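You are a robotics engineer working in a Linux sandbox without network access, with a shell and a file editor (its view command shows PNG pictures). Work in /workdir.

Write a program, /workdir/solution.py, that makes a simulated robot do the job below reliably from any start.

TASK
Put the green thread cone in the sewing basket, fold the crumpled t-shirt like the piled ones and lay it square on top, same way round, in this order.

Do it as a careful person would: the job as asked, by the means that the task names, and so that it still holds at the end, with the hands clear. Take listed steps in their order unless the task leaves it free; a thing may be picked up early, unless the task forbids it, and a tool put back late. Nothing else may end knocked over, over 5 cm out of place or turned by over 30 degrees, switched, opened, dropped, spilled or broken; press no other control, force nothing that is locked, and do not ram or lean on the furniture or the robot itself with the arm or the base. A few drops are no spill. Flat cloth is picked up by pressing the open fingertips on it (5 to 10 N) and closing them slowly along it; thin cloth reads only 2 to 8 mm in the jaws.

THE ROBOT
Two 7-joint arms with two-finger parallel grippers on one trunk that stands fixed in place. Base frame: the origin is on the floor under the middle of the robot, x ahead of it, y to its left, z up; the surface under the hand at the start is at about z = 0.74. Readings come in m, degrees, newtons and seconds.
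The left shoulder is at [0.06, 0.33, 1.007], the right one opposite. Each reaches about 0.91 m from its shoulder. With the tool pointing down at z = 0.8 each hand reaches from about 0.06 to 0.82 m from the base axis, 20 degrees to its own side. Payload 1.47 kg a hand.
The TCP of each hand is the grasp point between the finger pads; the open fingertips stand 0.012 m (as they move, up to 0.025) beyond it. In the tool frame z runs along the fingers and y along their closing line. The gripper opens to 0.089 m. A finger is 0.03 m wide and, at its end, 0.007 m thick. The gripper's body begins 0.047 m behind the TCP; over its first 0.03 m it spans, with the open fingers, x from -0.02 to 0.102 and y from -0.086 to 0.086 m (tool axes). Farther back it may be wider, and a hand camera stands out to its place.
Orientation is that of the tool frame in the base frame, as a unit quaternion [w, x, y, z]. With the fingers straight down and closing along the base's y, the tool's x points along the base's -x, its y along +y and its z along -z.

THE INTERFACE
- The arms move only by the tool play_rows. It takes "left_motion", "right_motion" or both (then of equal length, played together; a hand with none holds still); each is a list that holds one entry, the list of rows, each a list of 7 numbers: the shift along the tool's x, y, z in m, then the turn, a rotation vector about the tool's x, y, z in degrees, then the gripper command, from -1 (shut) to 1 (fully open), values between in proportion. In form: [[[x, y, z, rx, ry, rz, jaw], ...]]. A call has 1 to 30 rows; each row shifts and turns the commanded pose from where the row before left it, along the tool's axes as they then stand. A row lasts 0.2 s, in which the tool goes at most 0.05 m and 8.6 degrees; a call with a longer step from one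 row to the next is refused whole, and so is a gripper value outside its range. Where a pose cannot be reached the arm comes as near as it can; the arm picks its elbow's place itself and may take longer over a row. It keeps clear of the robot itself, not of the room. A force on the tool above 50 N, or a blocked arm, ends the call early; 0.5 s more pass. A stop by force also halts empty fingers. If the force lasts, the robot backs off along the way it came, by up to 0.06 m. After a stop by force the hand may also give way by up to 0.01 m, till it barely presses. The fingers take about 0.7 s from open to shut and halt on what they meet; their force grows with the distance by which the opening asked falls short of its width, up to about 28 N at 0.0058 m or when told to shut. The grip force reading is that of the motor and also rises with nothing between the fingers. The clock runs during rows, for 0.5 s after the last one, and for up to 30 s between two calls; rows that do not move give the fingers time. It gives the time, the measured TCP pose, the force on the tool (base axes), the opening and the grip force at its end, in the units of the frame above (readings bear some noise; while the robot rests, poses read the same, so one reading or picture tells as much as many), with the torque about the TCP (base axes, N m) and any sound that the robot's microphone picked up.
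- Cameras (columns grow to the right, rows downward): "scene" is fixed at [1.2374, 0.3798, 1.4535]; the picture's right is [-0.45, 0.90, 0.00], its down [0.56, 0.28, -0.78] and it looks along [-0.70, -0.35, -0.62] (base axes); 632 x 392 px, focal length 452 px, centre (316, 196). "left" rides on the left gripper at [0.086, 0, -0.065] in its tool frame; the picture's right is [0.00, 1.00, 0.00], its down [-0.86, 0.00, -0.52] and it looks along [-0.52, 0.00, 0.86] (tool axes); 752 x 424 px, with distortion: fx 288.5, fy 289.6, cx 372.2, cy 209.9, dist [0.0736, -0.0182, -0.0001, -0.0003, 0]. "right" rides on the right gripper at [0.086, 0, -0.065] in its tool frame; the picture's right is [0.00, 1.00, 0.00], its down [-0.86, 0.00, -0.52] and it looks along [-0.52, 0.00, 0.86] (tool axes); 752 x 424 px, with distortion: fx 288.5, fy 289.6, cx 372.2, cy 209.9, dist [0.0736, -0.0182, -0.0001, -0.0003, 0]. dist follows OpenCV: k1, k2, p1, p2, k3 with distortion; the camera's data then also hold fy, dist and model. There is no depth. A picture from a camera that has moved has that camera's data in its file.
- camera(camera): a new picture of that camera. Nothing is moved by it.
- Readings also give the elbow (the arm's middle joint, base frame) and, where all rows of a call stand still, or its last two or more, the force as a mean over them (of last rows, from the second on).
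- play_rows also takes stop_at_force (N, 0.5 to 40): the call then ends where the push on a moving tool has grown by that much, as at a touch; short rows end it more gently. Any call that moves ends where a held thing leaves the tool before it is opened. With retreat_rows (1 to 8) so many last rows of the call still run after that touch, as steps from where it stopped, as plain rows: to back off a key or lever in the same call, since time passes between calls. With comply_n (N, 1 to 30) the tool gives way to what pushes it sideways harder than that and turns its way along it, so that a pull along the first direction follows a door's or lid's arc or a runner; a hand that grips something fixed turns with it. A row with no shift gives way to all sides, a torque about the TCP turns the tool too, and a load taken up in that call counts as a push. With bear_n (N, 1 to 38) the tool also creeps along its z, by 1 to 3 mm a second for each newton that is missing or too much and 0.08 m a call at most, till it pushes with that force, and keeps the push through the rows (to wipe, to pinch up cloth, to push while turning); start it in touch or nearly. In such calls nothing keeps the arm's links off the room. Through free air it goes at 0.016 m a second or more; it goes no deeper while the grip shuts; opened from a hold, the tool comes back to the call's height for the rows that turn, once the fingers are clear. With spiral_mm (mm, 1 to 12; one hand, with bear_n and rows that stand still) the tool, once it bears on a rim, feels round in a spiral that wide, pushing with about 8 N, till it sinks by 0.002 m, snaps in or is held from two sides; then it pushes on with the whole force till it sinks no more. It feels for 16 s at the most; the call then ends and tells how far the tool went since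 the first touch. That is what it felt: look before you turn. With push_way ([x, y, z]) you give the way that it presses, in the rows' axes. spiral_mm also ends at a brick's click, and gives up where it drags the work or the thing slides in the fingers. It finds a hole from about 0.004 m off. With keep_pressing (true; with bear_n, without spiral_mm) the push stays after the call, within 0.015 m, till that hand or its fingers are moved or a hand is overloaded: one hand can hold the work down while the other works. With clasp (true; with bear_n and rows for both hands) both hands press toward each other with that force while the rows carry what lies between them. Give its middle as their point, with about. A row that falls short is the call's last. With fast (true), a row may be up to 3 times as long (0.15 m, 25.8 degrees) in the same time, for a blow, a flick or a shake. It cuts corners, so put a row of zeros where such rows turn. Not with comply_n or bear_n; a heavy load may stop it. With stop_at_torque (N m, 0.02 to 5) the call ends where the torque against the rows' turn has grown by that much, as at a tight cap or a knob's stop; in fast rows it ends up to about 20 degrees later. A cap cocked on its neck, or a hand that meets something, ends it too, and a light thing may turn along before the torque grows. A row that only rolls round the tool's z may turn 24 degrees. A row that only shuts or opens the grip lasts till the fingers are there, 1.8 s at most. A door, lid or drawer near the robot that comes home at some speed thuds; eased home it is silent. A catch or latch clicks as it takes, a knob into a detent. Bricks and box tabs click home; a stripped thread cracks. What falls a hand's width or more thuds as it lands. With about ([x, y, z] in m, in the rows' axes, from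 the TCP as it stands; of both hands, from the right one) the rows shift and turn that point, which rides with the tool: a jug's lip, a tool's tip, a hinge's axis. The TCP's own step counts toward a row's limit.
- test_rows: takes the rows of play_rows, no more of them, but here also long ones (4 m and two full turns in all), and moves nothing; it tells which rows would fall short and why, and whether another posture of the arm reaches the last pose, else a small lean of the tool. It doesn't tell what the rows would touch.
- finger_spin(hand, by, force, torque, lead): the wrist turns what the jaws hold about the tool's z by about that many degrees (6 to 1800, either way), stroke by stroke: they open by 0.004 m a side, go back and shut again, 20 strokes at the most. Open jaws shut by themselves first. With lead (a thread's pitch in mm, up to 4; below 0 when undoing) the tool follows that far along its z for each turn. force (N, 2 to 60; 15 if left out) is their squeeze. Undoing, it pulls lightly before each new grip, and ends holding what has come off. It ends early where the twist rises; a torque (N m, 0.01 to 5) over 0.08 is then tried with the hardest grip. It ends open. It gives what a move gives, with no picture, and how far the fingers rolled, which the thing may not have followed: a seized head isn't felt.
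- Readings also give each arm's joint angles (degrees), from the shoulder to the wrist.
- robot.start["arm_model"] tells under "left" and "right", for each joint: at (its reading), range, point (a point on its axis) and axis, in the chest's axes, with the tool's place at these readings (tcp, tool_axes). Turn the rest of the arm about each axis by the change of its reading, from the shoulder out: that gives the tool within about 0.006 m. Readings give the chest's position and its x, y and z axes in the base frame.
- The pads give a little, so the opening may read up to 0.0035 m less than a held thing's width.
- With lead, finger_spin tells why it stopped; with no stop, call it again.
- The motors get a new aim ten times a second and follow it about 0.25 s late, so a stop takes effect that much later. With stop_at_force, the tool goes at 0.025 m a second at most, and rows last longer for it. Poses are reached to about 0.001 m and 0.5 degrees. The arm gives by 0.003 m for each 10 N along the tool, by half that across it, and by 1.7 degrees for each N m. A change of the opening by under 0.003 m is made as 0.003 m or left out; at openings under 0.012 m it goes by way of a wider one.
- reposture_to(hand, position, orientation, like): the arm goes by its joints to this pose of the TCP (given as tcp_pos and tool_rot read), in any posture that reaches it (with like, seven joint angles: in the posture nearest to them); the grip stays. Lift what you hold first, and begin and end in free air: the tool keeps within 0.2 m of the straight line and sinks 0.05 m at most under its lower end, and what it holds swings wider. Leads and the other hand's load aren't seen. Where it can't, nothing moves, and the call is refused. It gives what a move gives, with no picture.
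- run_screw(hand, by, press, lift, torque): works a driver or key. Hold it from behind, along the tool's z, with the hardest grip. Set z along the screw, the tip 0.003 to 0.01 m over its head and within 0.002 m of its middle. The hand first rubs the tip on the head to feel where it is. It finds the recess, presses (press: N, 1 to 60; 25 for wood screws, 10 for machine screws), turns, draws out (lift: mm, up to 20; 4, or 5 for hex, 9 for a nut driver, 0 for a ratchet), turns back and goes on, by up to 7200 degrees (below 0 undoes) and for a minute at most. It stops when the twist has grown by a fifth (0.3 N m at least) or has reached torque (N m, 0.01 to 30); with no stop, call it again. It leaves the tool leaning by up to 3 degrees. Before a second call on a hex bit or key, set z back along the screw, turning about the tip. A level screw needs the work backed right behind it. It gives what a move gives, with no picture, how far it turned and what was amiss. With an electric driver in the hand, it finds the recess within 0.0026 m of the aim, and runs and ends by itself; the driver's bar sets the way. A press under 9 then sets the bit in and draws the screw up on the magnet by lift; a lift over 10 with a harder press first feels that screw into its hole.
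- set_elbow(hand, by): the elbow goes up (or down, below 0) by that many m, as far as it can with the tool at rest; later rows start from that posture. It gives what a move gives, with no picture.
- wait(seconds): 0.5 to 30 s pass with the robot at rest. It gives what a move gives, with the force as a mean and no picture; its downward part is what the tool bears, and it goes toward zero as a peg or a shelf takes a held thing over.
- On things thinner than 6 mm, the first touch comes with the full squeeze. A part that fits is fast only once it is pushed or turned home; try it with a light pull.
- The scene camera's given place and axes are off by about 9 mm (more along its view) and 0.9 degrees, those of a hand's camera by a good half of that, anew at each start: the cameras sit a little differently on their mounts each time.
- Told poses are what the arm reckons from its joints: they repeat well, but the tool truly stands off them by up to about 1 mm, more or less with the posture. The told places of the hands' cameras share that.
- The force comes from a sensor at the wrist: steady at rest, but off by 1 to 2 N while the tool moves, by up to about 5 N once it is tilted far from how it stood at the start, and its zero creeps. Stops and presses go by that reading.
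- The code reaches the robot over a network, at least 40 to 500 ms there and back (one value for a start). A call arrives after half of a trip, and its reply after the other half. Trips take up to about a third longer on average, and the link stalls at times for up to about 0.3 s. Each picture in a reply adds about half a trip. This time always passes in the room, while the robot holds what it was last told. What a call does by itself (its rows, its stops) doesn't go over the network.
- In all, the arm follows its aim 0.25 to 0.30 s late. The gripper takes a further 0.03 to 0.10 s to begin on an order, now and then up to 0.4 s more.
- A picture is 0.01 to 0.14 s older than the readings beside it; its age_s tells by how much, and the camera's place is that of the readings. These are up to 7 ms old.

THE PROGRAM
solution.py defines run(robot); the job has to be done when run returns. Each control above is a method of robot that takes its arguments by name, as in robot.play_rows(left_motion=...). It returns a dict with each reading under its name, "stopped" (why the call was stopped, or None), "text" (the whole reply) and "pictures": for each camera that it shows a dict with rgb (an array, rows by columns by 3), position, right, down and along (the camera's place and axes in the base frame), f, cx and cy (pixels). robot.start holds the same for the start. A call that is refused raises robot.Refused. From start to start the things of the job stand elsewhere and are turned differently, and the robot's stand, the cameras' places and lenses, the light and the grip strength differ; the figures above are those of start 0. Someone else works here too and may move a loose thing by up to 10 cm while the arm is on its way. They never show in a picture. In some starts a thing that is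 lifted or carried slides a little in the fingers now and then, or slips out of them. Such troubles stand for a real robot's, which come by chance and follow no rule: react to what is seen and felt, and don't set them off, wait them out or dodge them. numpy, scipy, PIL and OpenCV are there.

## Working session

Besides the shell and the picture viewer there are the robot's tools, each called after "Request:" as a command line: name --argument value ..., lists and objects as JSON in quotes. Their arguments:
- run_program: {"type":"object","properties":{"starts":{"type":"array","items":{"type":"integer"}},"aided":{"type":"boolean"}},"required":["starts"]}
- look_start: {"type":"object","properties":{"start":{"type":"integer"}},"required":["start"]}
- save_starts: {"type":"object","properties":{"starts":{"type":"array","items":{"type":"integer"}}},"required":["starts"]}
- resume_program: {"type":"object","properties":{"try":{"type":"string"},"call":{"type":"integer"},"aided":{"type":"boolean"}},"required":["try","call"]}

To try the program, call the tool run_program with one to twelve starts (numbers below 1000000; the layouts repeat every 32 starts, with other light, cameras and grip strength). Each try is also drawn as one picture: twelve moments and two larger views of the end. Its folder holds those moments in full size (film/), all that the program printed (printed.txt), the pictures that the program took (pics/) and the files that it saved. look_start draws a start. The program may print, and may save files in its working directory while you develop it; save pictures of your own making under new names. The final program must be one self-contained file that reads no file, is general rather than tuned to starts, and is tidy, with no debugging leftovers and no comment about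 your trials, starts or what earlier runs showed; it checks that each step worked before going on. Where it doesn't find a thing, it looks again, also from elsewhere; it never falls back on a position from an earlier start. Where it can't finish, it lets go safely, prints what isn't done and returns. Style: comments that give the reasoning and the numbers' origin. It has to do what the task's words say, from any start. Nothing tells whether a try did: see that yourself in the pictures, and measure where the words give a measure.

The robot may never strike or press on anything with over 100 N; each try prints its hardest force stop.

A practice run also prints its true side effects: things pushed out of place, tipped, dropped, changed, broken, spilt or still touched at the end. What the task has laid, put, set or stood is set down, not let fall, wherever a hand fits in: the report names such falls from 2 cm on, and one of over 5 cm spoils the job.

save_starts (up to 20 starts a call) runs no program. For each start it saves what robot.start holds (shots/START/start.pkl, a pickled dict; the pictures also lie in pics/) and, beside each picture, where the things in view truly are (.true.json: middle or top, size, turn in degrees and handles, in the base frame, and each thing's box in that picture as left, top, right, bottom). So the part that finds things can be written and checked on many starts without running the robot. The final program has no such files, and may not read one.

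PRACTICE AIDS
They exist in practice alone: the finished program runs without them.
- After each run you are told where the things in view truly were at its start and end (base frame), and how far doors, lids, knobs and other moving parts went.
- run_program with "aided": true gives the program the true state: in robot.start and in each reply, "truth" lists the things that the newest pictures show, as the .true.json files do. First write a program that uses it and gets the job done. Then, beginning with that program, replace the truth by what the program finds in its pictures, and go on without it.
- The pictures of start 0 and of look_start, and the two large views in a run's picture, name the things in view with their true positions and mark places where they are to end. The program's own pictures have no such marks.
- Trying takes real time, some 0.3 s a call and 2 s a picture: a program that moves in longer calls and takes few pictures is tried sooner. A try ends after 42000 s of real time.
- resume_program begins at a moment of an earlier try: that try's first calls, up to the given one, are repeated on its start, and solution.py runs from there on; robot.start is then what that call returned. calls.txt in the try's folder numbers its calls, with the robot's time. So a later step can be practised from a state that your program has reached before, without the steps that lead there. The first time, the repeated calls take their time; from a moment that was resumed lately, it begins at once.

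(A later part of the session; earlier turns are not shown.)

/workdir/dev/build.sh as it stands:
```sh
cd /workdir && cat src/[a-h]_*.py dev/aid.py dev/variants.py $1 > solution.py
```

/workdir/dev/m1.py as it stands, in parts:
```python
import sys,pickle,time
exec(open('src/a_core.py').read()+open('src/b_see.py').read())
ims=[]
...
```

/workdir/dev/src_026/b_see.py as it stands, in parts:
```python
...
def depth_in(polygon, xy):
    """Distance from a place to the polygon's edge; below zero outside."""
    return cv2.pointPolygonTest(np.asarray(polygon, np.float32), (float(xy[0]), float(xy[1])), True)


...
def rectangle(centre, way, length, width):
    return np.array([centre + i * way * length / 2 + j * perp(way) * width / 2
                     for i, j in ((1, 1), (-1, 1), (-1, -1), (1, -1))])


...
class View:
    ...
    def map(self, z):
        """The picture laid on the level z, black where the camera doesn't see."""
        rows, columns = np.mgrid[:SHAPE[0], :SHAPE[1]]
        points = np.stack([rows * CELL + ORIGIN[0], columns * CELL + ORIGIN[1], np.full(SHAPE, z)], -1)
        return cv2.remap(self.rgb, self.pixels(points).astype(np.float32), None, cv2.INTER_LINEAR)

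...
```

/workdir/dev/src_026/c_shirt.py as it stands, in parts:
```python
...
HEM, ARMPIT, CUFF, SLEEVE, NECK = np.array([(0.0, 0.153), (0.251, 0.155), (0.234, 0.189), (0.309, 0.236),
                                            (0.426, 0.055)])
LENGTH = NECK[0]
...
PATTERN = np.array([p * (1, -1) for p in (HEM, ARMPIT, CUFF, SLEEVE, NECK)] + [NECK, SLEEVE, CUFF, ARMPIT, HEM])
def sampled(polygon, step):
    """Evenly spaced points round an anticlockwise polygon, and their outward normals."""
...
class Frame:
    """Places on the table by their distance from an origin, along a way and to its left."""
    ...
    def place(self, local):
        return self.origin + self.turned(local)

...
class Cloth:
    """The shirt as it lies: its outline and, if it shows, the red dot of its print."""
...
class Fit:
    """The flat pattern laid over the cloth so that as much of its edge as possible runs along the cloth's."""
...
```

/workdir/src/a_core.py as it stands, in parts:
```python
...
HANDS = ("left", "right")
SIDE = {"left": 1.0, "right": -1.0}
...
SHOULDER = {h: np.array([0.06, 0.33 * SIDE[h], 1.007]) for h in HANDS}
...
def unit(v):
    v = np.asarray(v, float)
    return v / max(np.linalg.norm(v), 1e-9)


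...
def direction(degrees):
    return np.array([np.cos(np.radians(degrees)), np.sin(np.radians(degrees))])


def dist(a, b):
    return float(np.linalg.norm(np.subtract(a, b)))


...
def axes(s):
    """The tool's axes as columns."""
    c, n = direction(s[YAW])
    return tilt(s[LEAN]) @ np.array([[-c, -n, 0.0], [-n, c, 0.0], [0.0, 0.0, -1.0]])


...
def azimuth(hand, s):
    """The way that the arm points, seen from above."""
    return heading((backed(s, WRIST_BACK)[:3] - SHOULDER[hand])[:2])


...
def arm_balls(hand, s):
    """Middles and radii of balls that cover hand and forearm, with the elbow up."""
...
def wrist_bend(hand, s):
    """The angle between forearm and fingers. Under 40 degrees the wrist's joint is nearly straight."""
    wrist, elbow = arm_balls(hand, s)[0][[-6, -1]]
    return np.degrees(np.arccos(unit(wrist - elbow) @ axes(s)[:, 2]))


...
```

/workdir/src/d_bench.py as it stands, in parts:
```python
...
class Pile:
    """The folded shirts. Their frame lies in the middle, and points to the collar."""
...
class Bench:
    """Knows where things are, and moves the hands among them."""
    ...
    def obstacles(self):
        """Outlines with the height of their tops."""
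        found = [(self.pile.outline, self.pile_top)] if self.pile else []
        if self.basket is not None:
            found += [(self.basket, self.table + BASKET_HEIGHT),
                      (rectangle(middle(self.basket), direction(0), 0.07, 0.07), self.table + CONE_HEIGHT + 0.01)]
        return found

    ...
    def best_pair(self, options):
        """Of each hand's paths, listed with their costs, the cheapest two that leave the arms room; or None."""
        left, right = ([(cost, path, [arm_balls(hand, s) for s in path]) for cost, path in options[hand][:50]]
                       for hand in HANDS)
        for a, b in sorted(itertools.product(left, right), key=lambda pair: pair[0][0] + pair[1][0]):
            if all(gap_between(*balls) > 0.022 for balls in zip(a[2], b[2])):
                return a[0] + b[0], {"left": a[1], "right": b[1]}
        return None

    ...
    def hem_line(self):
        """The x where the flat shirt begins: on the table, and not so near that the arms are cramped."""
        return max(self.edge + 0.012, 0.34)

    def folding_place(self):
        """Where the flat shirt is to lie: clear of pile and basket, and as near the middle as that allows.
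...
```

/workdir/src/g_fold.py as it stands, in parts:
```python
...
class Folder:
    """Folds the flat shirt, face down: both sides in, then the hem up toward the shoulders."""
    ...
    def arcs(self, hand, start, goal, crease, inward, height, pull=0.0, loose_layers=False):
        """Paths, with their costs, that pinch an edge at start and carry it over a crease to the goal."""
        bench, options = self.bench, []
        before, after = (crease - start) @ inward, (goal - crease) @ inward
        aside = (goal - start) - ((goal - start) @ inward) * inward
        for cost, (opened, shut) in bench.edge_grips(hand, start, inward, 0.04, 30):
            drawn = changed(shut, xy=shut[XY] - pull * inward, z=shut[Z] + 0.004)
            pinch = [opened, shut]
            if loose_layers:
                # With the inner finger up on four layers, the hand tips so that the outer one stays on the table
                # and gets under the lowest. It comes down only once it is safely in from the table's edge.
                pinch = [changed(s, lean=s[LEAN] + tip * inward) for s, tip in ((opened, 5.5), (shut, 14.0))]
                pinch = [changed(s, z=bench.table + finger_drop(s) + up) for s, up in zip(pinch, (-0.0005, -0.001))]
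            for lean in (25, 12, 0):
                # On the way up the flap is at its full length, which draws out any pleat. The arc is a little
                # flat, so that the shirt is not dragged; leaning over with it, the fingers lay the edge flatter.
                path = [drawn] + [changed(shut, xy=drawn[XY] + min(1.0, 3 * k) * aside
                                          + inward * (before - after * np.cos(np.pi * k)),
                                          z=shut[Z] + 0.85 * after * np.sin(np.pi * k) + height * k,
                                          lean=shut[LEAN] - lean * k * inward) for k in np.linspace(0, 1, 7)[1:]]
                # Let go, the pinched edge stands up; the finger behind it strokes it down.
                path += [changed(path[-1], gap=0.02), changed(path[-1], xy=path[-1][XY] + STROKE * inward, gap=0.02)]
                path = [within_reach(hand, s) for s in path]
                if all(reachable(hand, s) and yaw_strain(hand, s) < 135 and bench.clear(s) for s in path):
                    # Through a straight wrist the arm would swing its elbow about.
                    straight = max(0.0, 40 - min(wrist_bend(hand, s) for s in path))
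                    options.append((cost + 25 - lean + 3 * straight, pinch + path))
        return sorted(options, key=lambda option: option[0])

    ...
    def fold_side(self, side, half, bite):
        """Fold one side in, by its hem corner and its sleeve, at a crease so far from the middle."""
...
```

```bash
cd /workdir; python3 - <<'E'
def sub(f, a, b):
    s = open(f).read(); assert s.count(a) == 1, (f, a, s.count(a)); open(f, 'w').write(s.replace(a, b))
sub('src/a_core.py', '''    """The angle between forearm and fingers. Under 40 degrees the wrist's joint is nearly straight."""
    wrist, elbow = arm_balls(hand, s)[0][[-6, -1]]
    return np.degrees(np.arccos(unit(wrist - elbow) @ axes(s)[:, 2]))
''', '''    """How far the fingers bend down from the forearm. For its offsets, the wrist's joint is straight at about 20."""
    wrist, elbow = arm_balls(hand, s)[0][[-6, -1]]
    forearm, fingers = unit(wrist - elbow), axes(s)[:, 2]
    return np.degrees(np.arccos(forearm @ fingers)) * np.sign(np.cross(forearm, fingers)[:2] @ direction(azimuth(hand, s) + 90))
''')
sub('src/g_fold.py', "straight = max(0.0, 40 - min(wrist_bend(hand, s) for s in path))", "straight = np.clip(38 - min(wrist_bend(hand, s) for s in path), 0, 25)")
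E
sh dev/build.sh
for n in 15 26 22 2 8 18; do python3 dev/mock.py $n line,sleeves,flatup,inline,sleeves,flat,half,strip,packet,none 2>&1 | tail -1 | cut -c1-200; grep -E "PAIR" /tmp/mock/log.txt | sed -n '5,9p' | cut -c1-200; done; python3 dev/mock.py 14 line,sleeves,flatup,inline,sleeves,flat,half,strip,packet,none 2>&1 | tail -1;  grep -E "TROUBLE|TAKE|FIT" /tmp/mock/log.txt | cut -c1-200
```

```text
15 edge 0.20 y0 -0.01 ([0.34, 0.0], 0.0) none time 360 calls 240 []
   PAIR [137, 36] (65, [([0.0, 0.0, 241.0], [0.0, 0.0, 241.0]), ([-4.0, 30.0, 277.0], [-2.0, 31.0, 277.0])])
   PAIR [47, 44] (10, [([0.0, 0.0, 180.0], [0.0, 0.0, 180.0]), ([0.0, 0.0, 180.0], [0.0, 0.0, 180.0])])
   PAIR [329, 156] (39, [([-10.0, -0.0, 180.0], [0.0, 6.0, 180.0]), ([-10.0, -0.0, 180.0], [-10.0, 25.0, 180.0])])
   PAIR [51, 115] (179, [([10.0, 0.0, 180.0], [10.0, 25.0, 180.0]), ([17.0, 10.0, 210.0], [17.0, 35.0, 210.0])])
   PAIR [57, 118] (165, [([30.0, 0.0, 180.0], [30.0, 0.0, 180.0]), ([39.0, -10.0, 165.0], [39.0, -35.0, 165.0])])
26 edge 0.39 y0 0.21 ([0.4, 0.2], 0.0) none time 383 calls 244 []
   PAIR [110, 143] (45, [([-0.0, -0.0, 70.0], [-0.0, 0.0, 70.0]), ([-11.0, 17.0, 123.0], [-11.0, 17.0, 123.0])])
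   PAIR [30, 60] (8, [([0.0, 0.0, 180.0], [0.0, 0.0, 180.0]), ([0.0, 0.0, 180.0], [0.0, 0.0, 180.0])])
   PAIR [249, 18] (65, [([0.0, -0.0, 180.0], [2.0, 25.0, 180.0]), ([40.0, -0.0, 180.0], [40.0, 12.0, 180.0])])
   PAIR [0, 74] None
   PAIR [115, 158] (105, [([10.0, -0.0, 180.0], [10.0, -25.0, 180.0]), ([29.0, -8.0, 165.0], [29.0, -33.0, 165.0])])
22 edge 0.29 y0 -0.18 ([0.34, -0.1], 0.0) none time 861 calls 597 ['the pile is not to be seen see_pile run pile_shirt', 'the shirt is not to be seen look_at_cloth run pile_shirt', 'the shirt is not t
   PAIR [145, 100] (31, [([0.0, 0.0, 241.0], [0.0, 0.0, 241.0]), ([-0.0, 0.0, 291.0], [-0.0, 0.0, 291.0])])
   PAIR [61, 16] (8, [([0.0, -0.0, 180.0], [0.0, 0.0, 180.0]), ([0.0, -0.0, 180.0], [0.0, -0.0, 180.0])])
   PAIR [276, 142] (39, [([-10.0, -0.0, 180.0], [10.0, -4.0, 180.0]), ([-10.0, -0.0, 180.0], [-10.0, 25.0, 180.0])])
   PAIR [120, 151] (66, [([40.0, 0.0, 180.0], [40.0, 25.0, 180.0]), ([10.0, 0.0, 180.0], [10.0, 25.0, 180.0])])
   PAIR [0, 56] None
2 edge 0.36 y0 0.12 ([0.39, 0.02], 5.0) none time 391 calls 261 []
   PAIR [88, 145] (28, [([-0.0, -0.0, 70.0], [4.0, -2.0, 70.0]), ([0.0, -0.0, 121.0], [0.0, -0.0, 121.0])])
   PAIR [29, 57] (8, [([0.0, 0.0, 180.0], [0.0, 0.0, 180.0]), ([0.0, 0.0, 180.0], [0.0, 0.0, 180.0])])
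   PAIR [319, 145] (42, [([0.0, 0.0, 185.0], [4.0, -2.0, 185.0]), ([-10.0, -1.0, 185.0], [-12.0, 24.0, 185.0])])
   PAIR [9, 121] None
   PAIR [24, 118] (222, [([27.0, -13.0, 155.0], [29.0, -38.0, 155.0]), ([10.0, 1.0, 185.0], [12.0, -24.0, 185.0])])
8 edge 0.27 y0 0.13 ([0.34, 0.01], 15.0) none time 362 calls 240 []
   PAIR [89, 145] (29, [([-0.0, -0.0, 73.0], [4.0, -2.0, 73.0]), ([0.0, -0.0, 119.0], [0.0, -0.0, 119.0])])
   PAIR [19, 59] (9, [([0.0, 0.0, 180.0], [0.0, 0.0, 180.0]), ([0.0, 0.0, 180.0], [0.0, 0.0, 180.0])])
   PAIR [357, 138] (25, [([-10.0, -3.0, 195.0], [-5.0, 16.0, 195.0]), ([-10.0, -3.0, 195.0], [-16.0, 22.0, 195.0])])
   PAIR [48, 133] (162, [([26.0, 15.0, 210.0], [20.0, 39.0, 210.0]), ([21.0, 21.0, 225.0], [15.0, 45.0, 225.0])])
   PAIR [60, 106] (110, [([19.0, -5.0, 165.0], [26.0, -29.0, 165.0]), ([0.0, 0.0, 195.0], [6.0, -24.0, 195.0])])
18 edge 0.32 y0 -0.13 ([0.39, 0.0], -20.0) none time 402 calls 263 []
   PAIR [145, 90] (30, [([0.0, 0.0, 242.0], [0.0, 0.0, 242.0]), ([-0.0, 0.0, 299.0], [4.0, 2.0, 299.0])])
   PAIR [59, 19] (9, [([0.0, 0.0, 180.0], [0.0, 0.0, 180.0]), ([0.0, 0.0, 180.0], [0.0, 0.0, 180.0])])
   PAIR [150, 179] (91, [([9.0, -3.0, 160.0], [14.0, -7.0, 160.0]), ([38.0, -14.0, 160.0], [42.0, -3.0, 160.0])])
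   PAIR [12, 106] (161, [([0.0, -0.0, 160.0], [9.0, 23.0, 160.0]), ([30.0, 5.0, 190.0], [38.0, 29.0, 190.0])])
   PAIR [30, 154] (159, [([19.0, -23.0, 130.0], [11.0, -46.0, 130.0]), ([38.0, -14.0, 160.0], [29.0, -37.0, 160.0])])
AttributeError: 'NoneType' object has no attribute 'place'
   FIT score 0.36 hem 0 sleeves 0 area 0.032 angle -70 face_up None [ 0.517 -0.045]
   FIT score 0.36 hem 0 sleeves 0 area 0.032 angle 90 face_up None [ 0.647 -0.288]
   TAKE corners True [array([0.568, 0.111]), array([ 0.497, -0.285])]
   FIT score 1.08 hem 1 sleeves 1 area 0.103 angle 0 face_up None [ 0.434 -0.088]
   TAKE hem True [array([0.437, 0.063]), array([ 0.439, -0.237])]
   FIT score 1.74 hem 1 sleeves 1 area 0.137 angle -5 face_up True [ 0.428 -0.008]
   TAKE sleeves True [array([0.755, 0.196]), array([ 0.714, -0.266])]
   TAKE sleeves True [array([0.702, 0.006]), array([0.448, 0.044])]
   FIT score 1.08 hem 1 sleeves 1 area 0.103 angle 0 face_up None [ 0.434 -0.088]
   TAKE hem True [array([0.437, 0.063]), array([ 0.439, -0.237])]
   FIT score 1.59 hem 1 sleeves 1 area 0.137 angle -5 face_up False [ 0.428 -0.008]
   TROUBLE an edge of the shirt is out of reach fold fold_side fold_sides
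   FIT score 1.59 hem 1 sleeves 1 area 0.137 angle -5 face_up False [ 0.428 -0.008]
   TAKE hem True [array([0.446, 0.142]), array([ 0.418, -0.156])]
   FIT score 0.99 hem 0 sleeves 1 area 0.105 angle -5 face_up False [ 0.428 -0.008]
   TAKE corners False [array([ 0.418, -0.154]), array([0.837, 0.043])]
   FIT score 0.48 hem 0 sleeves 0 area 0.074 angle -5 face_up None [ 0.421 -0.073]
   TAKE corners None [array([ 0.422, -0.094]), array([0.855, 0.009])]
   TAKE corners None [array([0.441, 0.079]), array([0.855, 0.009])]
```

```bash
cd /workdir; sed -i 's/straight = np.clip(38 - min(wrist_bend(hand, s) for s in path), 0, 25)/straight = np.clip(38 - min(wrist_bend(hand, s) for s in path), 0, 16)/; s/cost + 25 - lean + 3 \* straight/cost + 25 - lean + 1.5 * straight/' src/g_fold.py; sh dev/build.sh; cat > /tmp/fp.py <<'E'
import glob,pickle,sys
exec(''.join(open(f).read() for f in sorted(glob.glob('src/[a-h]_*.py'))))
L=pickle.load(open('dev/layouts.pkl','rb'))
for n in map(int,sys.argv[1:]) if len(sys.argv)>1 else range(32):
    l=L[n]; st=pickle.load(open(f'shots/{n}/start.pkl','rb'))
    b=Bench(type('R',(),dict(start=st))()); b.edge=l['edge']; b.basket=rectangle(l['basket'],direction(l['byaw']),.145,.185)
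    b.pile=Pile(Frame(l['pile'],np.clip(l['pyaw'],-35,35)),0.22,0.183,l['pile']); b.centre[1]=(b.basket[:,1].min()+b.pile.outline[:,1].max())/2; b.centre[0]=b.hem_line()+LENGTH/2
    f=b.folding_place()
    inside=[max(depth_in(o,p) for p in f.place(Fit.points[::3])) for o,_ in b.obstacles()[:2]]
    stretch=max(dist(f.place((LENGTH,SIDE[h]*HEM[1])),SHOULDER[h][:2]) for h in HANDS)
    cl=Cloth(sampled(f.place(PATTERN),0.002)[0],None); fit=Fit(cl,f); F=Folder(b,fit); res=[]
    def fold(plans):
        ps=[p for p in map(b.best_pair,plans) if p]
        res.append((round(min(p[0] for p in ps)),[p[0][3:5].round().astype(int).tolist() for p in min(ps,key=lambda p:p[0])[1].values()]) if ps else ('NONE',[[len(v) for v in p.values()] for p in plans]))
    F.fold=fold
    for side in (1,-1): F.fold_side(side,F.half,0.022)
    print(n,'edge %.2f'%b.edge,f.origin.round(3),f.angle,'inside pile %.3f basket %.3f'%tuple(inside),'stretch %.3f'%stretch,res,flush=True)
E
python3 /tmp/fp.py
```

```text
0 edge 0.34 [0.379 0.005] -10.0 inside pile -0.055 basket -0.047 stretch 0.804 [(64, [[0, 0], [20, -3]]), (26, [[0, 0], [-10, 2]])]
1 edge 0.19 [ 0.34  -0.003] 0.0 inside pile -0.116 basket -0.146 stretch 0.729 [(40, [[-10, 0], [-10, 0]]), (40, [[-10, 0], [-10, 0]])]
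2 edge 0.36 [0.389 0.011] 5.0 inside pile -0.040 basket -0.144 stretch 0.800 [(34, [[0, 0], [0, 0]]), (82, [[30, 3], [0, 0]])]
3 edge 0.29 [0.34  0.003] 0.0 inside pile -0.070 basket -0.102 stretch 0.729 [(40, [[-10, 0], [-10, 0]]), (40, [[-10, 0], [-10, 0]])]
4 edge 0.19 [ 0.34  -0.002] 0.0 inside pile -0.166 basket -0.061 stretch 0.728 [(40, [[-10, 0], [-10, 0]]), (40, [[-10, 0], [-10, 0]])]
5 edge 0.25 [ 0.34  -0.001] 0.0 inside pile -0.109 basket -0.085 stretch 0.728 [(39, [[-10, 0], [-10, 0]]), (40, [[-10, 0], [-10, 0]])]
6 edge 0.23 [ 0.34  -0.003] 0.0 inside pile -0.103 basket -0.076 stretch 0.729 [(40, [[-10, 0], [-10, 0]]), (39, [[-10, 0], [-10, 0]])]
7 edge 0.20 [0.34 0.  ] 0.0 inside pile -0.040 basket -0.202 stretch 0.728 [(40, [[-10, 0], [-10, 0]]), (39, [[-10, 0], [-10, 0]])]
8 edge 0.26 [0.34  0.006] 15.0 inside pile -0.042 basket -0.131 stretch 0.790 [(20, [[0, 0], [0, 0]]), (60, [[39, 10], [0, 0]])]
9 edge 0.19 [ 0.34  -0.001] 0.0 inside pile -0.137 basket -0.127 stretch 0.728 [(40, [[-10, 0], [-10, 0]]), (40, [[-10, 0], [-10, 0]])]
10 edge 0.25 [0.34  0.004] 0.0 inside pile -0.043 basket -0.107 stretch 0.729 [(40, [[-10, 0], [-10, 0]]), (47, [[-10, 0], [-20, 0]])]
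11 edge 0.21 [0.34  0.018] 0.0 inside pile -0.043 basket -0.202 stretch 0.732 [(44, [[0, 0], [-10, 0]]), (39, [[-10, 0], [-10, 0]])]
12 edge 0.19 [ 0.34  -0.016] 0.0 inside pile -0.200 basket -0.042 stretch 0.732 [(39, [[-10, 0], [-10, 0]]), (40, [[-10, 0], [-10, 0]])]
13 edge 0.19 [0.34  0.001] 0.0 inside pile -0.106 basket -0.099 stretch 0.728 [(40, [[-10, 0], [-10, 0]]), (40, [[-10, 0], [-10, 0]])]
14 edge 0.40 [ 0.425 -0.01 ] -5.0 inside pile -0.130 basket -0.041 stretch 0.834 [(94, [[10, -1], [20, -2]]), (36, [[0, 0], [-10, 1]])]
15 edge 0.20 [0.34 0.  ] 0.0 inside pile -0.136 basket -0.121 stretch 0.728 [(40, [[-10, 0], [-10, 0]]), (40, [[-10, 0], [-10, 0]])]
16 edge 0.19 [ 0.34  -0.005] 0.0 inside pile -0.152 basket -0.128 stretch 0.729 [(39, [[-10, 0], [-10, 0]]), (40, [[-10, 0], [-10, 0]])]
17 edge 0.20 [0.34  0.004] 0.0 inside pile -0.055 basket -0.172 stretch 0.729 [(40, [[-10, 0], [-10, 0]]), (39, [[-10, 0], [-10, 0]])]
18 edge 0.32 [ 0.384 -0.002] -20.0 inside pile -0.095 basket -0.060 stretch 0.846 [(91, [[9, -3], [38, -14]]), (9, [[0, 0], [0, 0]])]
19 edge 0.23 [ 0.34  -0.044] -10.0 inside pile -0.133 basket -0.044 stretch 0.785 [(52, [[0, 0], [20, -3]]), (30, [[-10, 2], [0, 0]])]
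20 edge 0.28 [ 0.34 -0.  ] -15.0 inside pile -0.105 basket -0.047 stretch 0.787 [(59, [[0, 0], [39, -10]]), (20, [[0, 0], [0, 0]])]
21 edge 0.39 [ 0.415 -0.013] -5.0 inside pile -0.178 basket -0.042 stretch 0.825 [(63, [[0, 0], [20, -2]]), (37, [[0, 0], [-10, 1]])]
22 edge 0.29 [ 0.34  -0.102] 0.0 inside pile -0.130 basket -0.042 stretch 0.759 [(37, [[-10, 0], [0, 0]]), (43, [[0, 0], [0, 0]])]
23 edge 0.20 [ 0.34  -0.001] 10.0 inside pile -0.046 basket -0.110 stretch 0.769 [(24, [[0, 0], [0, 0]]), (56, [[10, 2], [0, 0]])]
24 edge 0.38 [ 0.423 -0.01 ] -10.0 inside pile -0.042 basket -0.035 stretch 0.851 [(117, [[15, -13], [20, -3]]), (32, [[0, 0], [-10, 2]])]
25 edge 0.16 [ 0.34  -0.009] 0.0 inside pile -0.184 basket -0.045 stretch 0.730 [(40, [[-10, 0], [-10, 0]]), (40, [[-10, 0], [-10, 0]])]
26 edge 0.39 [0.404 0.199] 0.0 inside pile -0.034 basket -0.053 stretch 0.857 [(62, [[0, 0], [40, 0]]), (76, [[10, 0], [30, 0]])]
27 edge 0.24 [0.34  0.045] 15.0 inside pile -0.038 basket -0.127 stretch 0.805 [(19, [[0, 0], [0, 0]]), (61, [[29, 8], [0, 0]])]
28 edge 0.24 [ 0.34  -0.001] 0.0 inside pile -0.121 basket -0.049 stretch 0.728 [(40, [[-10, 0], [-10, 0]]), (40, [[-10, 0], [-10, 0]])]
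29 edge 0.29 [0.346 0.02 ] 15.0 inside pile -0.044 basket -0.156 stretch 0.800 [(18, [[0, 0], [0, 0]]), (87, [[19, 5], [0, 0]])]
30 edge 0.29 [0.34  0.001] 15.0 inside pile -0.040 basket -0.157 stretch 0.788 [(20, [[0, 0], [0, 0]]), (59, [[39, 10], [0, 0]])]
31 edge 0.28 [0.34  0.013] 15.0 inside pile -0.044 basket -0.138 stretch 0.792 [(20, [[0, 0], [0, 0]]), (80, [[19, -5], [0, 0]])]
```

```bash
cd /workdir; python3 dev/mock.py 14 line,sleeves,flatup,inline,sleeves,flat,half,strip,packet,none 2>&1 | tail -1;  grep -E "TROUBLE|PAIR|SURVEY" /tmp/mock/log.txt | cut -c1-600 | head -12; grep SURVEY runs/026_start14/log.txt; grep -E "PAIR" runs/026_start14/log.txt | tail -6; grep FIT runs/026_start14/log.txt | tail -4
```

```text
14 edge 0.40 y0 -0.09 ([0.43, -0.01], -5.0) none time 398 calls 260 []
   SURVEY {'fix': {'left': [0.0, 0.0, 0.0, 0.0, 0.0, 0.0], 'right': [-0.0001, 0.0004, 0.0008, 0.0015, -0.0002, 0.0001]}, 'table': 0.74, 'pile_level': 0.7818, 'pile_top': 0.7898, 'pile': {'centre': [0.601, -0.485], 'up': [1.0, -0.0], 'length': 0.226, 'width': 0.186, 'dot': [0.586, -0.484], 'outline': [[0.714, -0.392], [0.488, -0.392], [0.488, -0.578], [0.714, -0.578]]}, 'basket': [[0.7524, 0.3825], [0.5707, 0.3571], [0.5906, 0.2154], [0.7722, 0.2408]], 'edge': 0.402, 'centre': [0.627, -0.0883]}
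   PAIR [152, 149] (9, [([0.0, -0.0, 143.0], [0.0, 0.0, 143.0]), ([0.0, -0.0, 137.0], [0.0, -0.0, 137.0])])
   PAIR [55, 42] (8, [([0.0, 0.0, 180.0], [0.0, 0.0, 180.0]), ([0.0, 0.0, 180.0], [0.0, 0.0, 180.0])])
   PAIR [48, 128] (13, [([9.0, -4.0, 159.0], [9.0, -4.0, 159.0]), ([0.0, 0.0, 186.0], [0.0, 0.0, 186.0])])
   PAIR [58, 152] (67, [([4.0, -9.0, 114.0], [4.0, -9.0, 114.0]), ([7.0, 19.0, 69.0], [7.0, 19.0, 69.0])])
   PAIR [145, 60] (49, [([0.0, 0.0, 234.0], [0.0, 0.0, 234.0]), ([-2.0, 10.0, 279.0], [2.0, 12.0, 279.0])])
   PAIR [55, 42] (8, [([0.0, 0.0, 180.0], [0.0, 0.0, 180.0]), ([0.0, 0.0, 180.0], [0.0, 0.0, 180.0])])
   PAIR [117, 152] (110, [([9.0, -3.0, 160.0], [21.0, 3.0, 160.0]), ([20.0, -2.0, 175.0], [22.0, 23.0, 175.0])])
   PAIR [3, 118] None
   PAIR [0, 133] None
   PAIR [282, 141] (35, [([0.0, -0.0, 175.0], [-2.0, -25.0, 175.0]), ([-10.0, 1.0, 175.0], [11.0, -1.0, 175.0])])
   PAIR [159, 144] (52, [([5.0, -0.0, 265.0], [-1.0, -9.0, 265.0]), ([4.0, 9.0, 100.0], [-12.0, 18.0, 100.0])])
   SURVEY {'fix': {'left': [0.0, 0.0, 0.0, 0.0, 0.0, 0.0], 'right': [0.0016, 0.0013, -0.0043, -0.0067, -0.0054, 0.0068]}, 'table': 0.74, 'pile_level': 0.7716, 'pile': {'centre': [0.7665, -0.4897], 'up': [0.9553, 0.2957], 'length': 0.2211, 'width': 0.1838, 'dot': [0.75, -0.494], 'outline': [[0.8449, -0.3692], [0.6337, -0.4346], [0.6881, -0.6102], [0.8992, -0.5448]]}, 'basket': [[0.7391, 0.3679], [0.5617, 0.3442], [0.5802, 0.2054], [0.7576, 0.229]], 'edge': 0.392, 'centre': [0.625, -0.0818]}
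   PAIR [66, 20] (40, [([0.0, -10.0, 272.0], [2.0, -11.0, 272.0]), ([18.0, 8.0, 204.0], [20.0, 8.0, 204.0])])
   PAIR [14, 138] (38, [([28.0, -11.0, 158.0], [28.0, -11.0, 158.0]), ([-0.0, -0.0, 83.0], [-0.0, -0.0, 83.0])])
   PAIR [7, 145] (49, [([26.0, -31.0, 130.0], [26.0, -31.0, 130.0]), ([0.0, -0.0, 139.0], [0.0, -0.0, 139.0])])
   PAIR [42, 152] (62, [([9.0, -5.0, 150.0], [11.0, -6.0, 150.0]), ([6.0, 8.0, 230.0], [6.0, 8.0, 230.0])])
   PAIR [145, 30] (75, [([-6.0, -8.0, 230.0], [-6.0, -8.0, 230.0]), ([20.0, 0.0, 180.0], [20.0, 0.0, 180.0])])
   PAIR [52, 45] (7, [([0.0, -0.0, 178.0], [0.0, 0.0, 178.0]), ([0.0, -0.0, 178.0], [0.0, -0.0, 178.0])])
   FIT score 0.35 hem 0 sleeves 0 area 0.039 angle -21 face_up None [ 0.46  -0.023]
   FIT score 0.38 hem 0 sleeves 0 area 0.074 angle 162 face_up False [ 1.036 -0.169]
   FIT score 0.88 hem 0 sleeves 1 area 0.126 angle 107 face_up False [ 0.728 -0.31 ]
   FIT score 1.21 hem 1 sleeves 1 area 0.136 angle -3 face_up False [ 0.459 -0.085]
```

```bash
cd /workdir; sed -i 's/options\[hand\]\[:50\]/options[hand][:80]/' src/d_bench.py; sh dev/build.sh; python3 dev/mock.py 5 line,sleeves,flatup,inline,sleeves,flat,half,strip,packet,none 2>&1 | tail -2; grep -E "FELT|TOUCH|smooth" /tmp/mock/log.txt | cut -c1-200
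```

```text
arms 0.006 move through
5 edge 0.26 y0 -0.05 ([0.34, 0.0], 0.0) none time 391 calls 259 []
   TOUCH [ 5.02800e-01 -3.75700e-01  7.94200e-01  0.00000e+00 -0.00000e+00
   FELT 0.7942 level 0.7812
   TOUCH [ 5.111000e-01 -3.389000e-01  7.870000e-01  0.000000e+00 -0.000000e+00
224 play smooth:1837 t=327.8 r=0 r[ 0.545 -0.32   0.872] F[0 0 0] w0.0890 j[0 0 0 0 0 0 0]
   TOUCH [ 5.221000e-01 -4.080000e-01  7.870000e-01  0.000000e+00  0.000000e+00
228 play smooth:1837 t=337.6 r=0 r[ 0.56  -0.415  0.872] F[0 0 0] w0.0890 j[0 0 0 0 0 0 0]
   TOUCH [ 5.07100e-01 -3.14200e-01  7.87000e-01  0.00000e+00 -0.00000e+00
241 play smooth:1837 t=352.6 r=0 r[ 0.545 -0.308  0.872] F[0 0 0] w0.0890 j[0 0 0 0 0 0 0]
   TOUCH [ 5.26000e-01 -4.32700e-01  7.87000e-01  0.00000e+00 -0.00000e+00
245 play smooth:1837 t=359.4 r=0 r[ 0.564 -0.427  0.872] F[0 0 0] w0.0890 j[0 0 0 0 0 0 0]
```

Request:
run_program --starts '[15,26,12,2,18,9,14,8,25,22,24,5]' --aided true

```text
start 15: the program ran to its end; ended at 712 s after 351 calls; force stops 0; side effects: none; picture: runs/027_start15/film.png
truly, at the start (base frame, m): green thread cone middle [0.374, -0.228, 0.783], turned -53.0 degrees; tee basket top [0.356, 0.359, 0.744], turned -98.0 degrees; yellow t-shirt middle [0.506, -0.067, 0.764], its own corners (two of the hem, then the upper outer ends) [[0.499, -0.037, 0.741], [0.487, -0.059, 0.741], [0.53, -0.116, 0.741], [0.425, -0.051, 0.747]], the middle of its top edge [0.567, -0.066, 0.75], 23% lying open; sewing basket middle [0.356, 0.359, 0.765], turned -98.0 degrees
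truly, at the end (base frame, m): green thread cone middle [0.364, 0.358, 0.787], turned 7.0 degrees; tee basket top [0.357, 0.359, 0.744], turned -98.0 degrees; yellow t-shirt middle [0.465, -0.43, 0.794], its own corners (two of the hem, then the upper outer ends) [[0.569, -0.402, 0.788], [0.527, -0.479, 0.791], [0.479, -0.465, 0.793], [0.452, -0.448, 0.789]], the middle of its top edge [0.564, -0.428, 0.783], 27% lying open; folded yellow t-shirt middle [0.456, -0.427, 0.771], turned -103.0 degrees; sewing basket middle [0.357, 0.359, 0.765], turned -98.0 degrees; folded yellow t-shirt middle [0.465, -0.436, 0.75], turned -104.0 degrees

start 26: the program ran to its end; ended at 505 s after 272 calls; force stops 0; side effects: none; picture: runs/027_start26/film.png
truly, at the start (base frame, m): green thread cone middle [0.507, 0.058, 0.783], turned -56.0 degrees; tee basket top [0.624, 0.577, 0.744], turned -112.0 degrees; yellow t-shirt middle [0.664, 0.219, 0.764], its own corners (two of the hem, then the upper outer ends) [[0.645, 0.243, 0.741], [0.643, 0.218, 0.741], [0.705, 0.183, 0.741], [0.583, 0.201, 0.747]], the middle of its top edge [0.719, 0.243, 0.75], 23% lying open; folded yellow t-shirt middle [0.657, -0.168, 0.771], turned -79.0 degrees; folded yellow t-shirt middle [0.671, -0.167, 0.75], turned -81.0 degrees; sewing basket middle [0.624, 0.577, 0.765], turned -112.0 degrees
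truly, at the end (base frame, m): green thread cone middle [0.627, 0.576, 0.787], turned 3.0 degrees; tee basket top [0.625, 0.577, 0.744], turned -112.0 degrees; yellow t-shirt middle [0.661, -0.164, 0.794], its own corners (two of the hem, then the upper outer ends) [[0.746, -0.104, 0.792], [0.747, -0.205, 0.789], [0.695, -0.209, 0.79], [0.678, -0.131, 0.788]], the middle of its top edge [0.774, -0.141, 0.782], 29% lying open; sewing basket middle [0.625, 0.577, 0.765], turned -112.0 degrees; folded yellow t-shirt middle [0.66, -0.166, 0.771], turned -80.0 degrees; folded yellow t-shirt middle [0.673, -0.165, 0.75], turned -82.0 degrees

start 12: the program ran to its end; ended at 527 s after 282 calls; force stops 0; side effects: none; picture: runs/027_start12/film.png
truly, at the start (base frame, m): green thread cone middle [0.399, -0.273, 0.783], turned -119.0 degrees; tee basket top [0.47, 0.283, 0.744], turned -64.0 degrees; yellow t-shirt middle [0.459, -0.04, 0.764], its own corners (two of the hem, then the upper outer ends) [[0.447, -0.012, 0.741], [0.438, -0.036, 0.741], [0.49, -0.085, 0.741], [0.376, -0.038, 0.747]], the middle of its top edge [0.519, -0.03, 0.75], 23% lying open; sewing basket middle [0.47, 0.283, 0.765], turned -64.0 degrees; folded yellow t-shirt middle [0.402, -0.501, 0.771], turned -79.0 degrees; folded yellow t-shirt middle [0.415, -0.5, 0.75], turned -82.0 degrees
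truly, at the end (base frame, m): green thread cone middle [0.474, 0.285, 0.787], turned -60.0 degrees; tee basket top [0.471, 0.282, 0.744], turned -64.0 degrees; yellow t-shirt middle [0.433, -0.485, 0.793], its own corners (two of the hem, then the upper outer ends) [[0.539, -0.429, 0.789], [0.519, -0.519, 0.791], [0.476, -0.548, 0.793], [0.45, -0.45, 0.792]], the middle of its top edge [0.54, -0.478, 0.79], 27% lying open; folded yellow t-shirt middle [0.411, -0.494, 0.771], turned -80.0 degrees; sewing basket middle [0.471, 0.282, 0.765], turned -64.0 degrees; folded yellow t-shirt middle [0.424, -0.489, 0.75], turned -83.0 degrees

start 2: the program ran to its end; ended at 744 s after 417 calls; force stops 0; side effects: none; picture: runs/027_start2/film.png
truly, at the start (base frame, m): green thread cone middle [0.435, 0.011, 0.783], turned -67.0 degrees; tee basket top [0.699, 0.488, 0.744], turned -102.0 degrees; yellow t-shirt middle [0.592, 0.036, 0.764], its own corners (two of the hem, then the upper outer ends) [[0.597, 0.066, 0.741], [0.577, 0.05, 0.741], [0.593, -0.019, 0.741], [0.524, 0.083, 0.747]], the middle of its top edge [0.647, 0.011, 0.75], 23% lying open; folded yellow t-shirt middle [0.597, -0.295, 0.771], turned -107.0 degrees; folded yellow t-shirt middle [0.604, -0.305, 0.75], turned -110.0 degrees; sewing basket middle [0.699, 0.488, 0.765], turned -102.0 degrees
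truly, at the end (base frame, m): green thread cone middle [0.692, 0.48, 0.787], turned -16.0 degrees; tee basket top [0.7, 0.488, 0.744], turned -102.0 degrees; yellow t-shirt middle [0.604, -0.283, 0.793], its own corners (two of the hem, then the upper outer ends) [[0.697, -0.29, 0.787], [0.643, -0.369, 0.79], [0.627, -0.298, 0.798], [0.651, -0.254, 0.793]], the middle of its top edge [0.713, -0.323, 0.79], 30% lying open; folded yellow t-shirt middle [0.596, -0.288, 0.771], turned -108.0 degrees; folded yellow t-shirt middle [0.603, -0.295, 0.75], turned -110.0 degrees; sewing basket middle [0.7, 0.488, 0.765], turned -102.0 degrees

start 18: the program ran to its end; ended at 516 s after 295 calls; force stops 0; side effects: none; picture: runs/027_start18/film.png
truly, at the start (base frame, m): green thread cone middle [0.506, -0.328, 0.783], turned -75.0 degrees; tee basket top [0.699, 0.244, 0.744], turned -71.0 degrees; yellow t-shirt middle [0.615, -0.148, 0.764], its own corners (two of the hem, then the upper outer ends) [[0.602, -0.12, 0.741], [0.595, -0.144, 0.741], [0.647, -0.192, 0.741], [0.532, -0.147, 0.747]], the middle of its top edge [0.675, -0.137, 0.75], 23% lying open; sewing basket middle [0.699, 0.244, 0.765], turned -71.0 degrees
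truly, at the end (base frame, m): green thread cone middle [0.688, 0.258, 0.787], turned -45.0 degrees; tee basket top [0.699, 0.244, 0.744], turned -71.0 degrees; yellow t-shirt middle [0.599, -0.54, 0.794], its own corners (two of the hem, then the upper outer ends) [[0.675, -0.498, 0.786], [0.692, -0.573, 0.788], [0.668, -0.569, 0.794], [0.576, -0.527, 0.789]], the middle of its top edge [0.693, -0.493, 0.76], 26% lying open; folded yellow t-shirt middle [0.581, -0.541, 0.771], turned -67.0 degrees; folded yellow t-shirt middle [0.593, -0.54, 0.75], turned -69.0 degrees; sewing basket middle [0.699, 0.244, 0.765], turned -71.0 degrees

start 9: the program ran to its end; ended at 713 s after 344 calls; force stops 0; side effects: none; picture: runs/027_start9/film.png
truly, at the start (base frame, m): green thread cone middle [0.279, -0.181, 0.783], turned 167.0 degrees; tee basket top [0.461, 0.391, 0.744], turned -84.0 degrees; yellow t-shirt middle [0.484, -0.048, 0.764], its own corners (two of the hem, then the upper outer ends) [[0.467, -0.022, 0.741], [0.463, -0.047, 0.741], [0.523, -0.086, 0.741], [0.403, -0.06, 0.747]], the middle of its top edge [0.541, -0.027, 0.75], 24% lying open; sewing basket middle [0.461, 0.391, 0.765], turned -84.0 degrees; folded yellow t-shirt middle [0.372, -0.43, 0.771], turned -55.0 degrees; folded yellow t-shirt middle [0.384, -0.434, 0.75], turned -58.0 degrees
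truly, at the end (base frame, m): green thread cone middle [0.465, 0.385, 0.787], turned -117.0 degrees; yellow t-shirt middle [0.385, -0.416, 0.794], its own corners (two of the hem, then the upper outer ends) [[0.435, -0.332, 0.792], [0.483, -0.395, 0.797], [0.441, -0.446, 0.793], [0.369, -0.359, 0.791]], the middle of its top edge [0.478, -0.36, 0.788], 28% lying open; sewing basket middle [0.462, 0.391, 0.765], turned -84.0 degrees; folded yellow t-shirt middle [0.396, -0.416, 0.75], turned -63.0 degrees

start 14: the program ran to its end; ended at 520 s after 272 calls; force stops 1, the hardest at 64 N; side effects: tee pile was pushed out of place; picture: runs/027_start14/film.png
truly, at the start (base frame, m): green thread cone middle [0.569, -0.287, 0.783], turned 161.0 degrees; tee basket top [0.672, 0.299, 0.744], turned -82.0 degrees; yellow t-shirt middle [0.601, -0.105, 0.764], its own corners (two of the hem, then the upper outer ends) [[0.592, -0.076, 0.741], [0.581, -0.099, 0.741], [0.627, -0.153, 0.741], [0.519, -0.094, 0.747]], the middle of its top edge [0.661, -0.102, 0.75], 23% lying open; sewing basket middle [0.672, 0.299, 0.765], turned -82.0 degrees
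truly, at the end (base frame, m): green thread cone middle [0.664, 0.286, 0.787], turned -155.0 degrees; tee basket top [0.672, 0.299, 0.744], turned -82.0 degrees; yellow t-shirt middle [0.657, -0.283, 0.762], its own corners (two of the hem, then the upper outer ends) [[0.789, -0.204, 0.742], [0.731, -0.181, 0.769], [0.665, -0.258, 0.757], [0.587, -0.333, 0.746]], the middle of its top edge [0.62, -0.268, 0.787], 24% lying open; sewing basket middle [0.672, 0.299, 0.765], turned -82.0 degrees
Not done: the pile can't be pushed that way
Not done: the pile can't be pushed that way

start 8: the program ran to its end; ended at 863 s after 439 calls; force stops 0; side effects: tee shirt is still touched; picture: runs/027_start8/film.png
truly, at the start (base frame, m): green thread cone middle [0.384, -0.019, 0.783], turned 119.0 degrees; tee basket top [0.527, 0.509, 0.744], turned -74.0 degrees; yellow t-shirt middle [0.551, 0.07, 0.764], its own corners (two of the hem, then the upper outer ends) [[0.553, 0.101, 0.741], [0.535, 0.083, 0.741], [0.557, 0.016, 0.741], [0.479, 0.111, 0.747]], the middle of its top edge [0.608, 0.051, 0.75], 24% lying open; folded yellow t-shirt middle [0.554, -0.288, 0.771], turned -68.0 degrees; folded yellow t-shirt middle [0.566, -0.291, 0.75], turned -70.0 degrees; sewing basket middle [0.527, 0.509, 0.765], turned -74.0 degrees
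truly, at the end (base frame, m): green thread cone middle [0.53, 0.51, 0.787], turned -166.0 degrees; tee basket top [0.527, 0.509, 0.744], turned -74.0 degrees; yellow t-shirt middle [0.456, -0.292, 0.857], its own corners (two of the hem, then the upper outer ends) [[0.49, -0.099, 0.745], [0.584, -0.182, 0.801], [0.482, -0.366, 0.898], [0.41, -0.229, 0.894]], the middle of its top edge [0.398, -0.341, 0.991], 32% lying open; folded yellow t-shirt middle [0.553, -0.288, 0.771], turned -68.0 degrees; folded yellow t-shirt middle [0.566, -0.291, 0.75], turned -70.0 degrees
time limit

start 25: the program ran to its end; ended at 521 s after 305 calls; force stops 0; side effects: none; picture: runs/027_start25/film.png
truly, at the start (base frame, m): green thread cone middle [0.286, -0.341, 0.783], turned -99.0 degrees; tee basket top [0.353, 0.293, 0.744], turned -114.0 degrees; yellow t-shirt middle [0.523, -0.129, 0.764], its own corners (two of the hem, then the upper outer ends) [[0.506, -0.103, 0.741], [0.502, -0.128, 0.741], [0.562, -0.167, 0.741], [0.442, -0.141, 0.747]], the middle of its top edge [0.58, -0.108, 0.75], 24% lying open; sewing basket middle [0.353, 0.293, 0.765], turned -114.0 degrees; folded yellow t-shirt middle [0.479, -0.493, 0.771], turned -98.0 degrees; folded yellow t-shirt middle [0.488, -0.508, 0.75], turned -101.0 degrees
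truly, at the end (base frame, m): green thread cone middle [0.356, 0.289, 0.787], turned -113.0 degrees; tee basket top [0.353, 0.293, 0.744], turned -114.0 degrees; yellow t-shirt middle [0.508, -0.489, 0.794], its own corners (two of the hem, then the upper outer ends) [[0.615, -0.474, 0.799], [0.592, -0.553, 0.791], [0.471, -0.485, 0.794], [0.519, -0.458, 0.791]], the middle of its top edge [0.613, -0.515, 0.782], 27% lying open; folded yellow t-shirt middle [0.496, -0.489, 0.771], turned -100.0 degrees; sewing basket middle [0.353, 0.293, 0.765], turned -114.0 degrees; folded yellow t-shirt middle [0.505, -0.5, 0.75], turned -102.0 degrees

start 22: the program ran to its end; ended at 587 s after 313 calls; force stops 0; side effects: none; picture: runs/027_start22/film.png
truly, at the start (base frame, m): green thread cone middle [0.371, -0.363, 0.783], turned 166.0 degrees; tee basket top [0.534, 0.207, 0.744], turned -54.0 degrees; yellow t-shirt middle [0.589, -0.208, 0.764], its own corners (two of the hem, then the upper outer ends) [[0.582, -0.178, 0.741], [0.57, -0.2, 0.741], [0.612, -0.257, 0.741], [0.508, -0.19, 0.747]], the middle of its top edge [0.65, -0.209, 0.75], 23% lying open; sewing basket middle [0.534, 0.207, 0.765], turned -54.0 degrees
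truly, at the end (base frame, m): green thread cone middle [0.525, 0.213, 0.787], turned -146.0 degrees; tee basket top [0.535, 0.207, 0.744], turned -54.0 degrees; yellow t-shirt middle [0.658, -0.577, 0.795], its own corners (two of the hem, then the upper outer ends) [[0.764, -0.567, 0.795], [0.717, -0.65, 0.791], [0.665, -0.636, 0.791], [0.688, -0.554, 0.792]], the middle of its top edge [0.751, -0.634, 0.783], 26% lying open; sewing basket middle [0.535, 0.207, 0.765], turned -54.0 degrees; folded yellow t-shirt middle [0.654, -0.579, 0.771], turned -117.0 degrees; folded yellow t-shirt middle [0.661, -0.581, 0.75], turned -119.0 degrees

start 24: the program ran to its end; ended at 737 s after 394 calls; force stops 0; side effects: none; picture: runs/027_start24/film.png
truly, at the start (base frame, m): green thread cone middle [0.507, -0.309, 0.783], turned 139.0 degrees; tee basket top [0.619, 0.267, 0.744], turned -117.0 degrees; yellow t-shirt middle [0.62, -0.118, 0.764], its own corners (two of the hem, then the upper outer ends) [[0.625, -0.088, 0.741], [0.605, -0.104, 0.741], [0.623, -0.173, 0.741], [0.551, -0.073, 0.747]], the middle of its top edge [0.676, -0.141, 0.75], 23% lying open; sewing basket middle [0.619, 0.267, 0.765], turned -117.0 degrees
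truly, at the end (base frame, m): green thread cone middle [0.613, 0.271, 0.787], turned 170.0 degrees; tee basket top [0.62, 0.267, 0.744], turned -117.0 degrees; yellow t-shirt middle [0.698, -0.457, 0.793], its own corners (two of the hem, then the upper outer ends) [[0.802, -0.459, 0.788], [0.738, -0.551, 0.793], [0.679, -0.522, 0.79], [0.708, -0.43, 0.786]], the middle of its top edge [0.784, -0.516, 0.783], 28% lying open; sewing basket middle [0.62, 0.267, 0.765], turned -117.0 degrees; folded yellow t-shirt middle [0.696, -0.454, 0.771], turned -120.0 degrees; folded yellow t-shirt middle [0.703, -0.454, 0.75], turned -120.0 degrees

start 5: the program ran to its end; ended at 581 s after 301 calls; force stops 0; side effects: none; picture: runs/027_start5/film.png
truly, at the start (base frame, m): green thread cone middle [0.412, -0.253, 0.783], turned 180.0 degrees; tee basket top [0.455, 0.342, 0.744], turned -65.0 degrees; yellow t-shirt middle [0.528, -0.05, 0.764], its own corners (two of the hem, then the upper outer ends) [[0.524, -0.02, 0.741], [0.51, -0.041, 0.741], [0.547, -0.101, 0.741], [0.449, -0.026, 0.747]], the middle of its top edge [0.589, -0.056, 0.75], 23% lying open; sewing basket middle [0.455, 0.342, 0.765], turned -65.0 degrees
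truly, at the end (base frame, m): green thread cone middle [0.456, 0.337, 0.787], turned -120.0 degrees; tee basket top [0.456, 0.342, 0.744], turned -65.0 degrees; yellow t-shirt middle [0.487, -0.432, 0.793], its own corners (two of the hem, then the upper outer ends) [[0.558, -0.369, 0.787], [0.581, -0.459, 0.791], [0.492, -0.44, 0.793], [0.488, -0.406, 0.786]], the middle of its top edge [0.595, -0.405, 0.783], 30% lying open; sewing basket middle [0.456, 0.342, 0.765], turned -65.0 degrees; folded yellow t-shirt middle [0.511, -0.433, 0.75], turned -72.0 degrees
```

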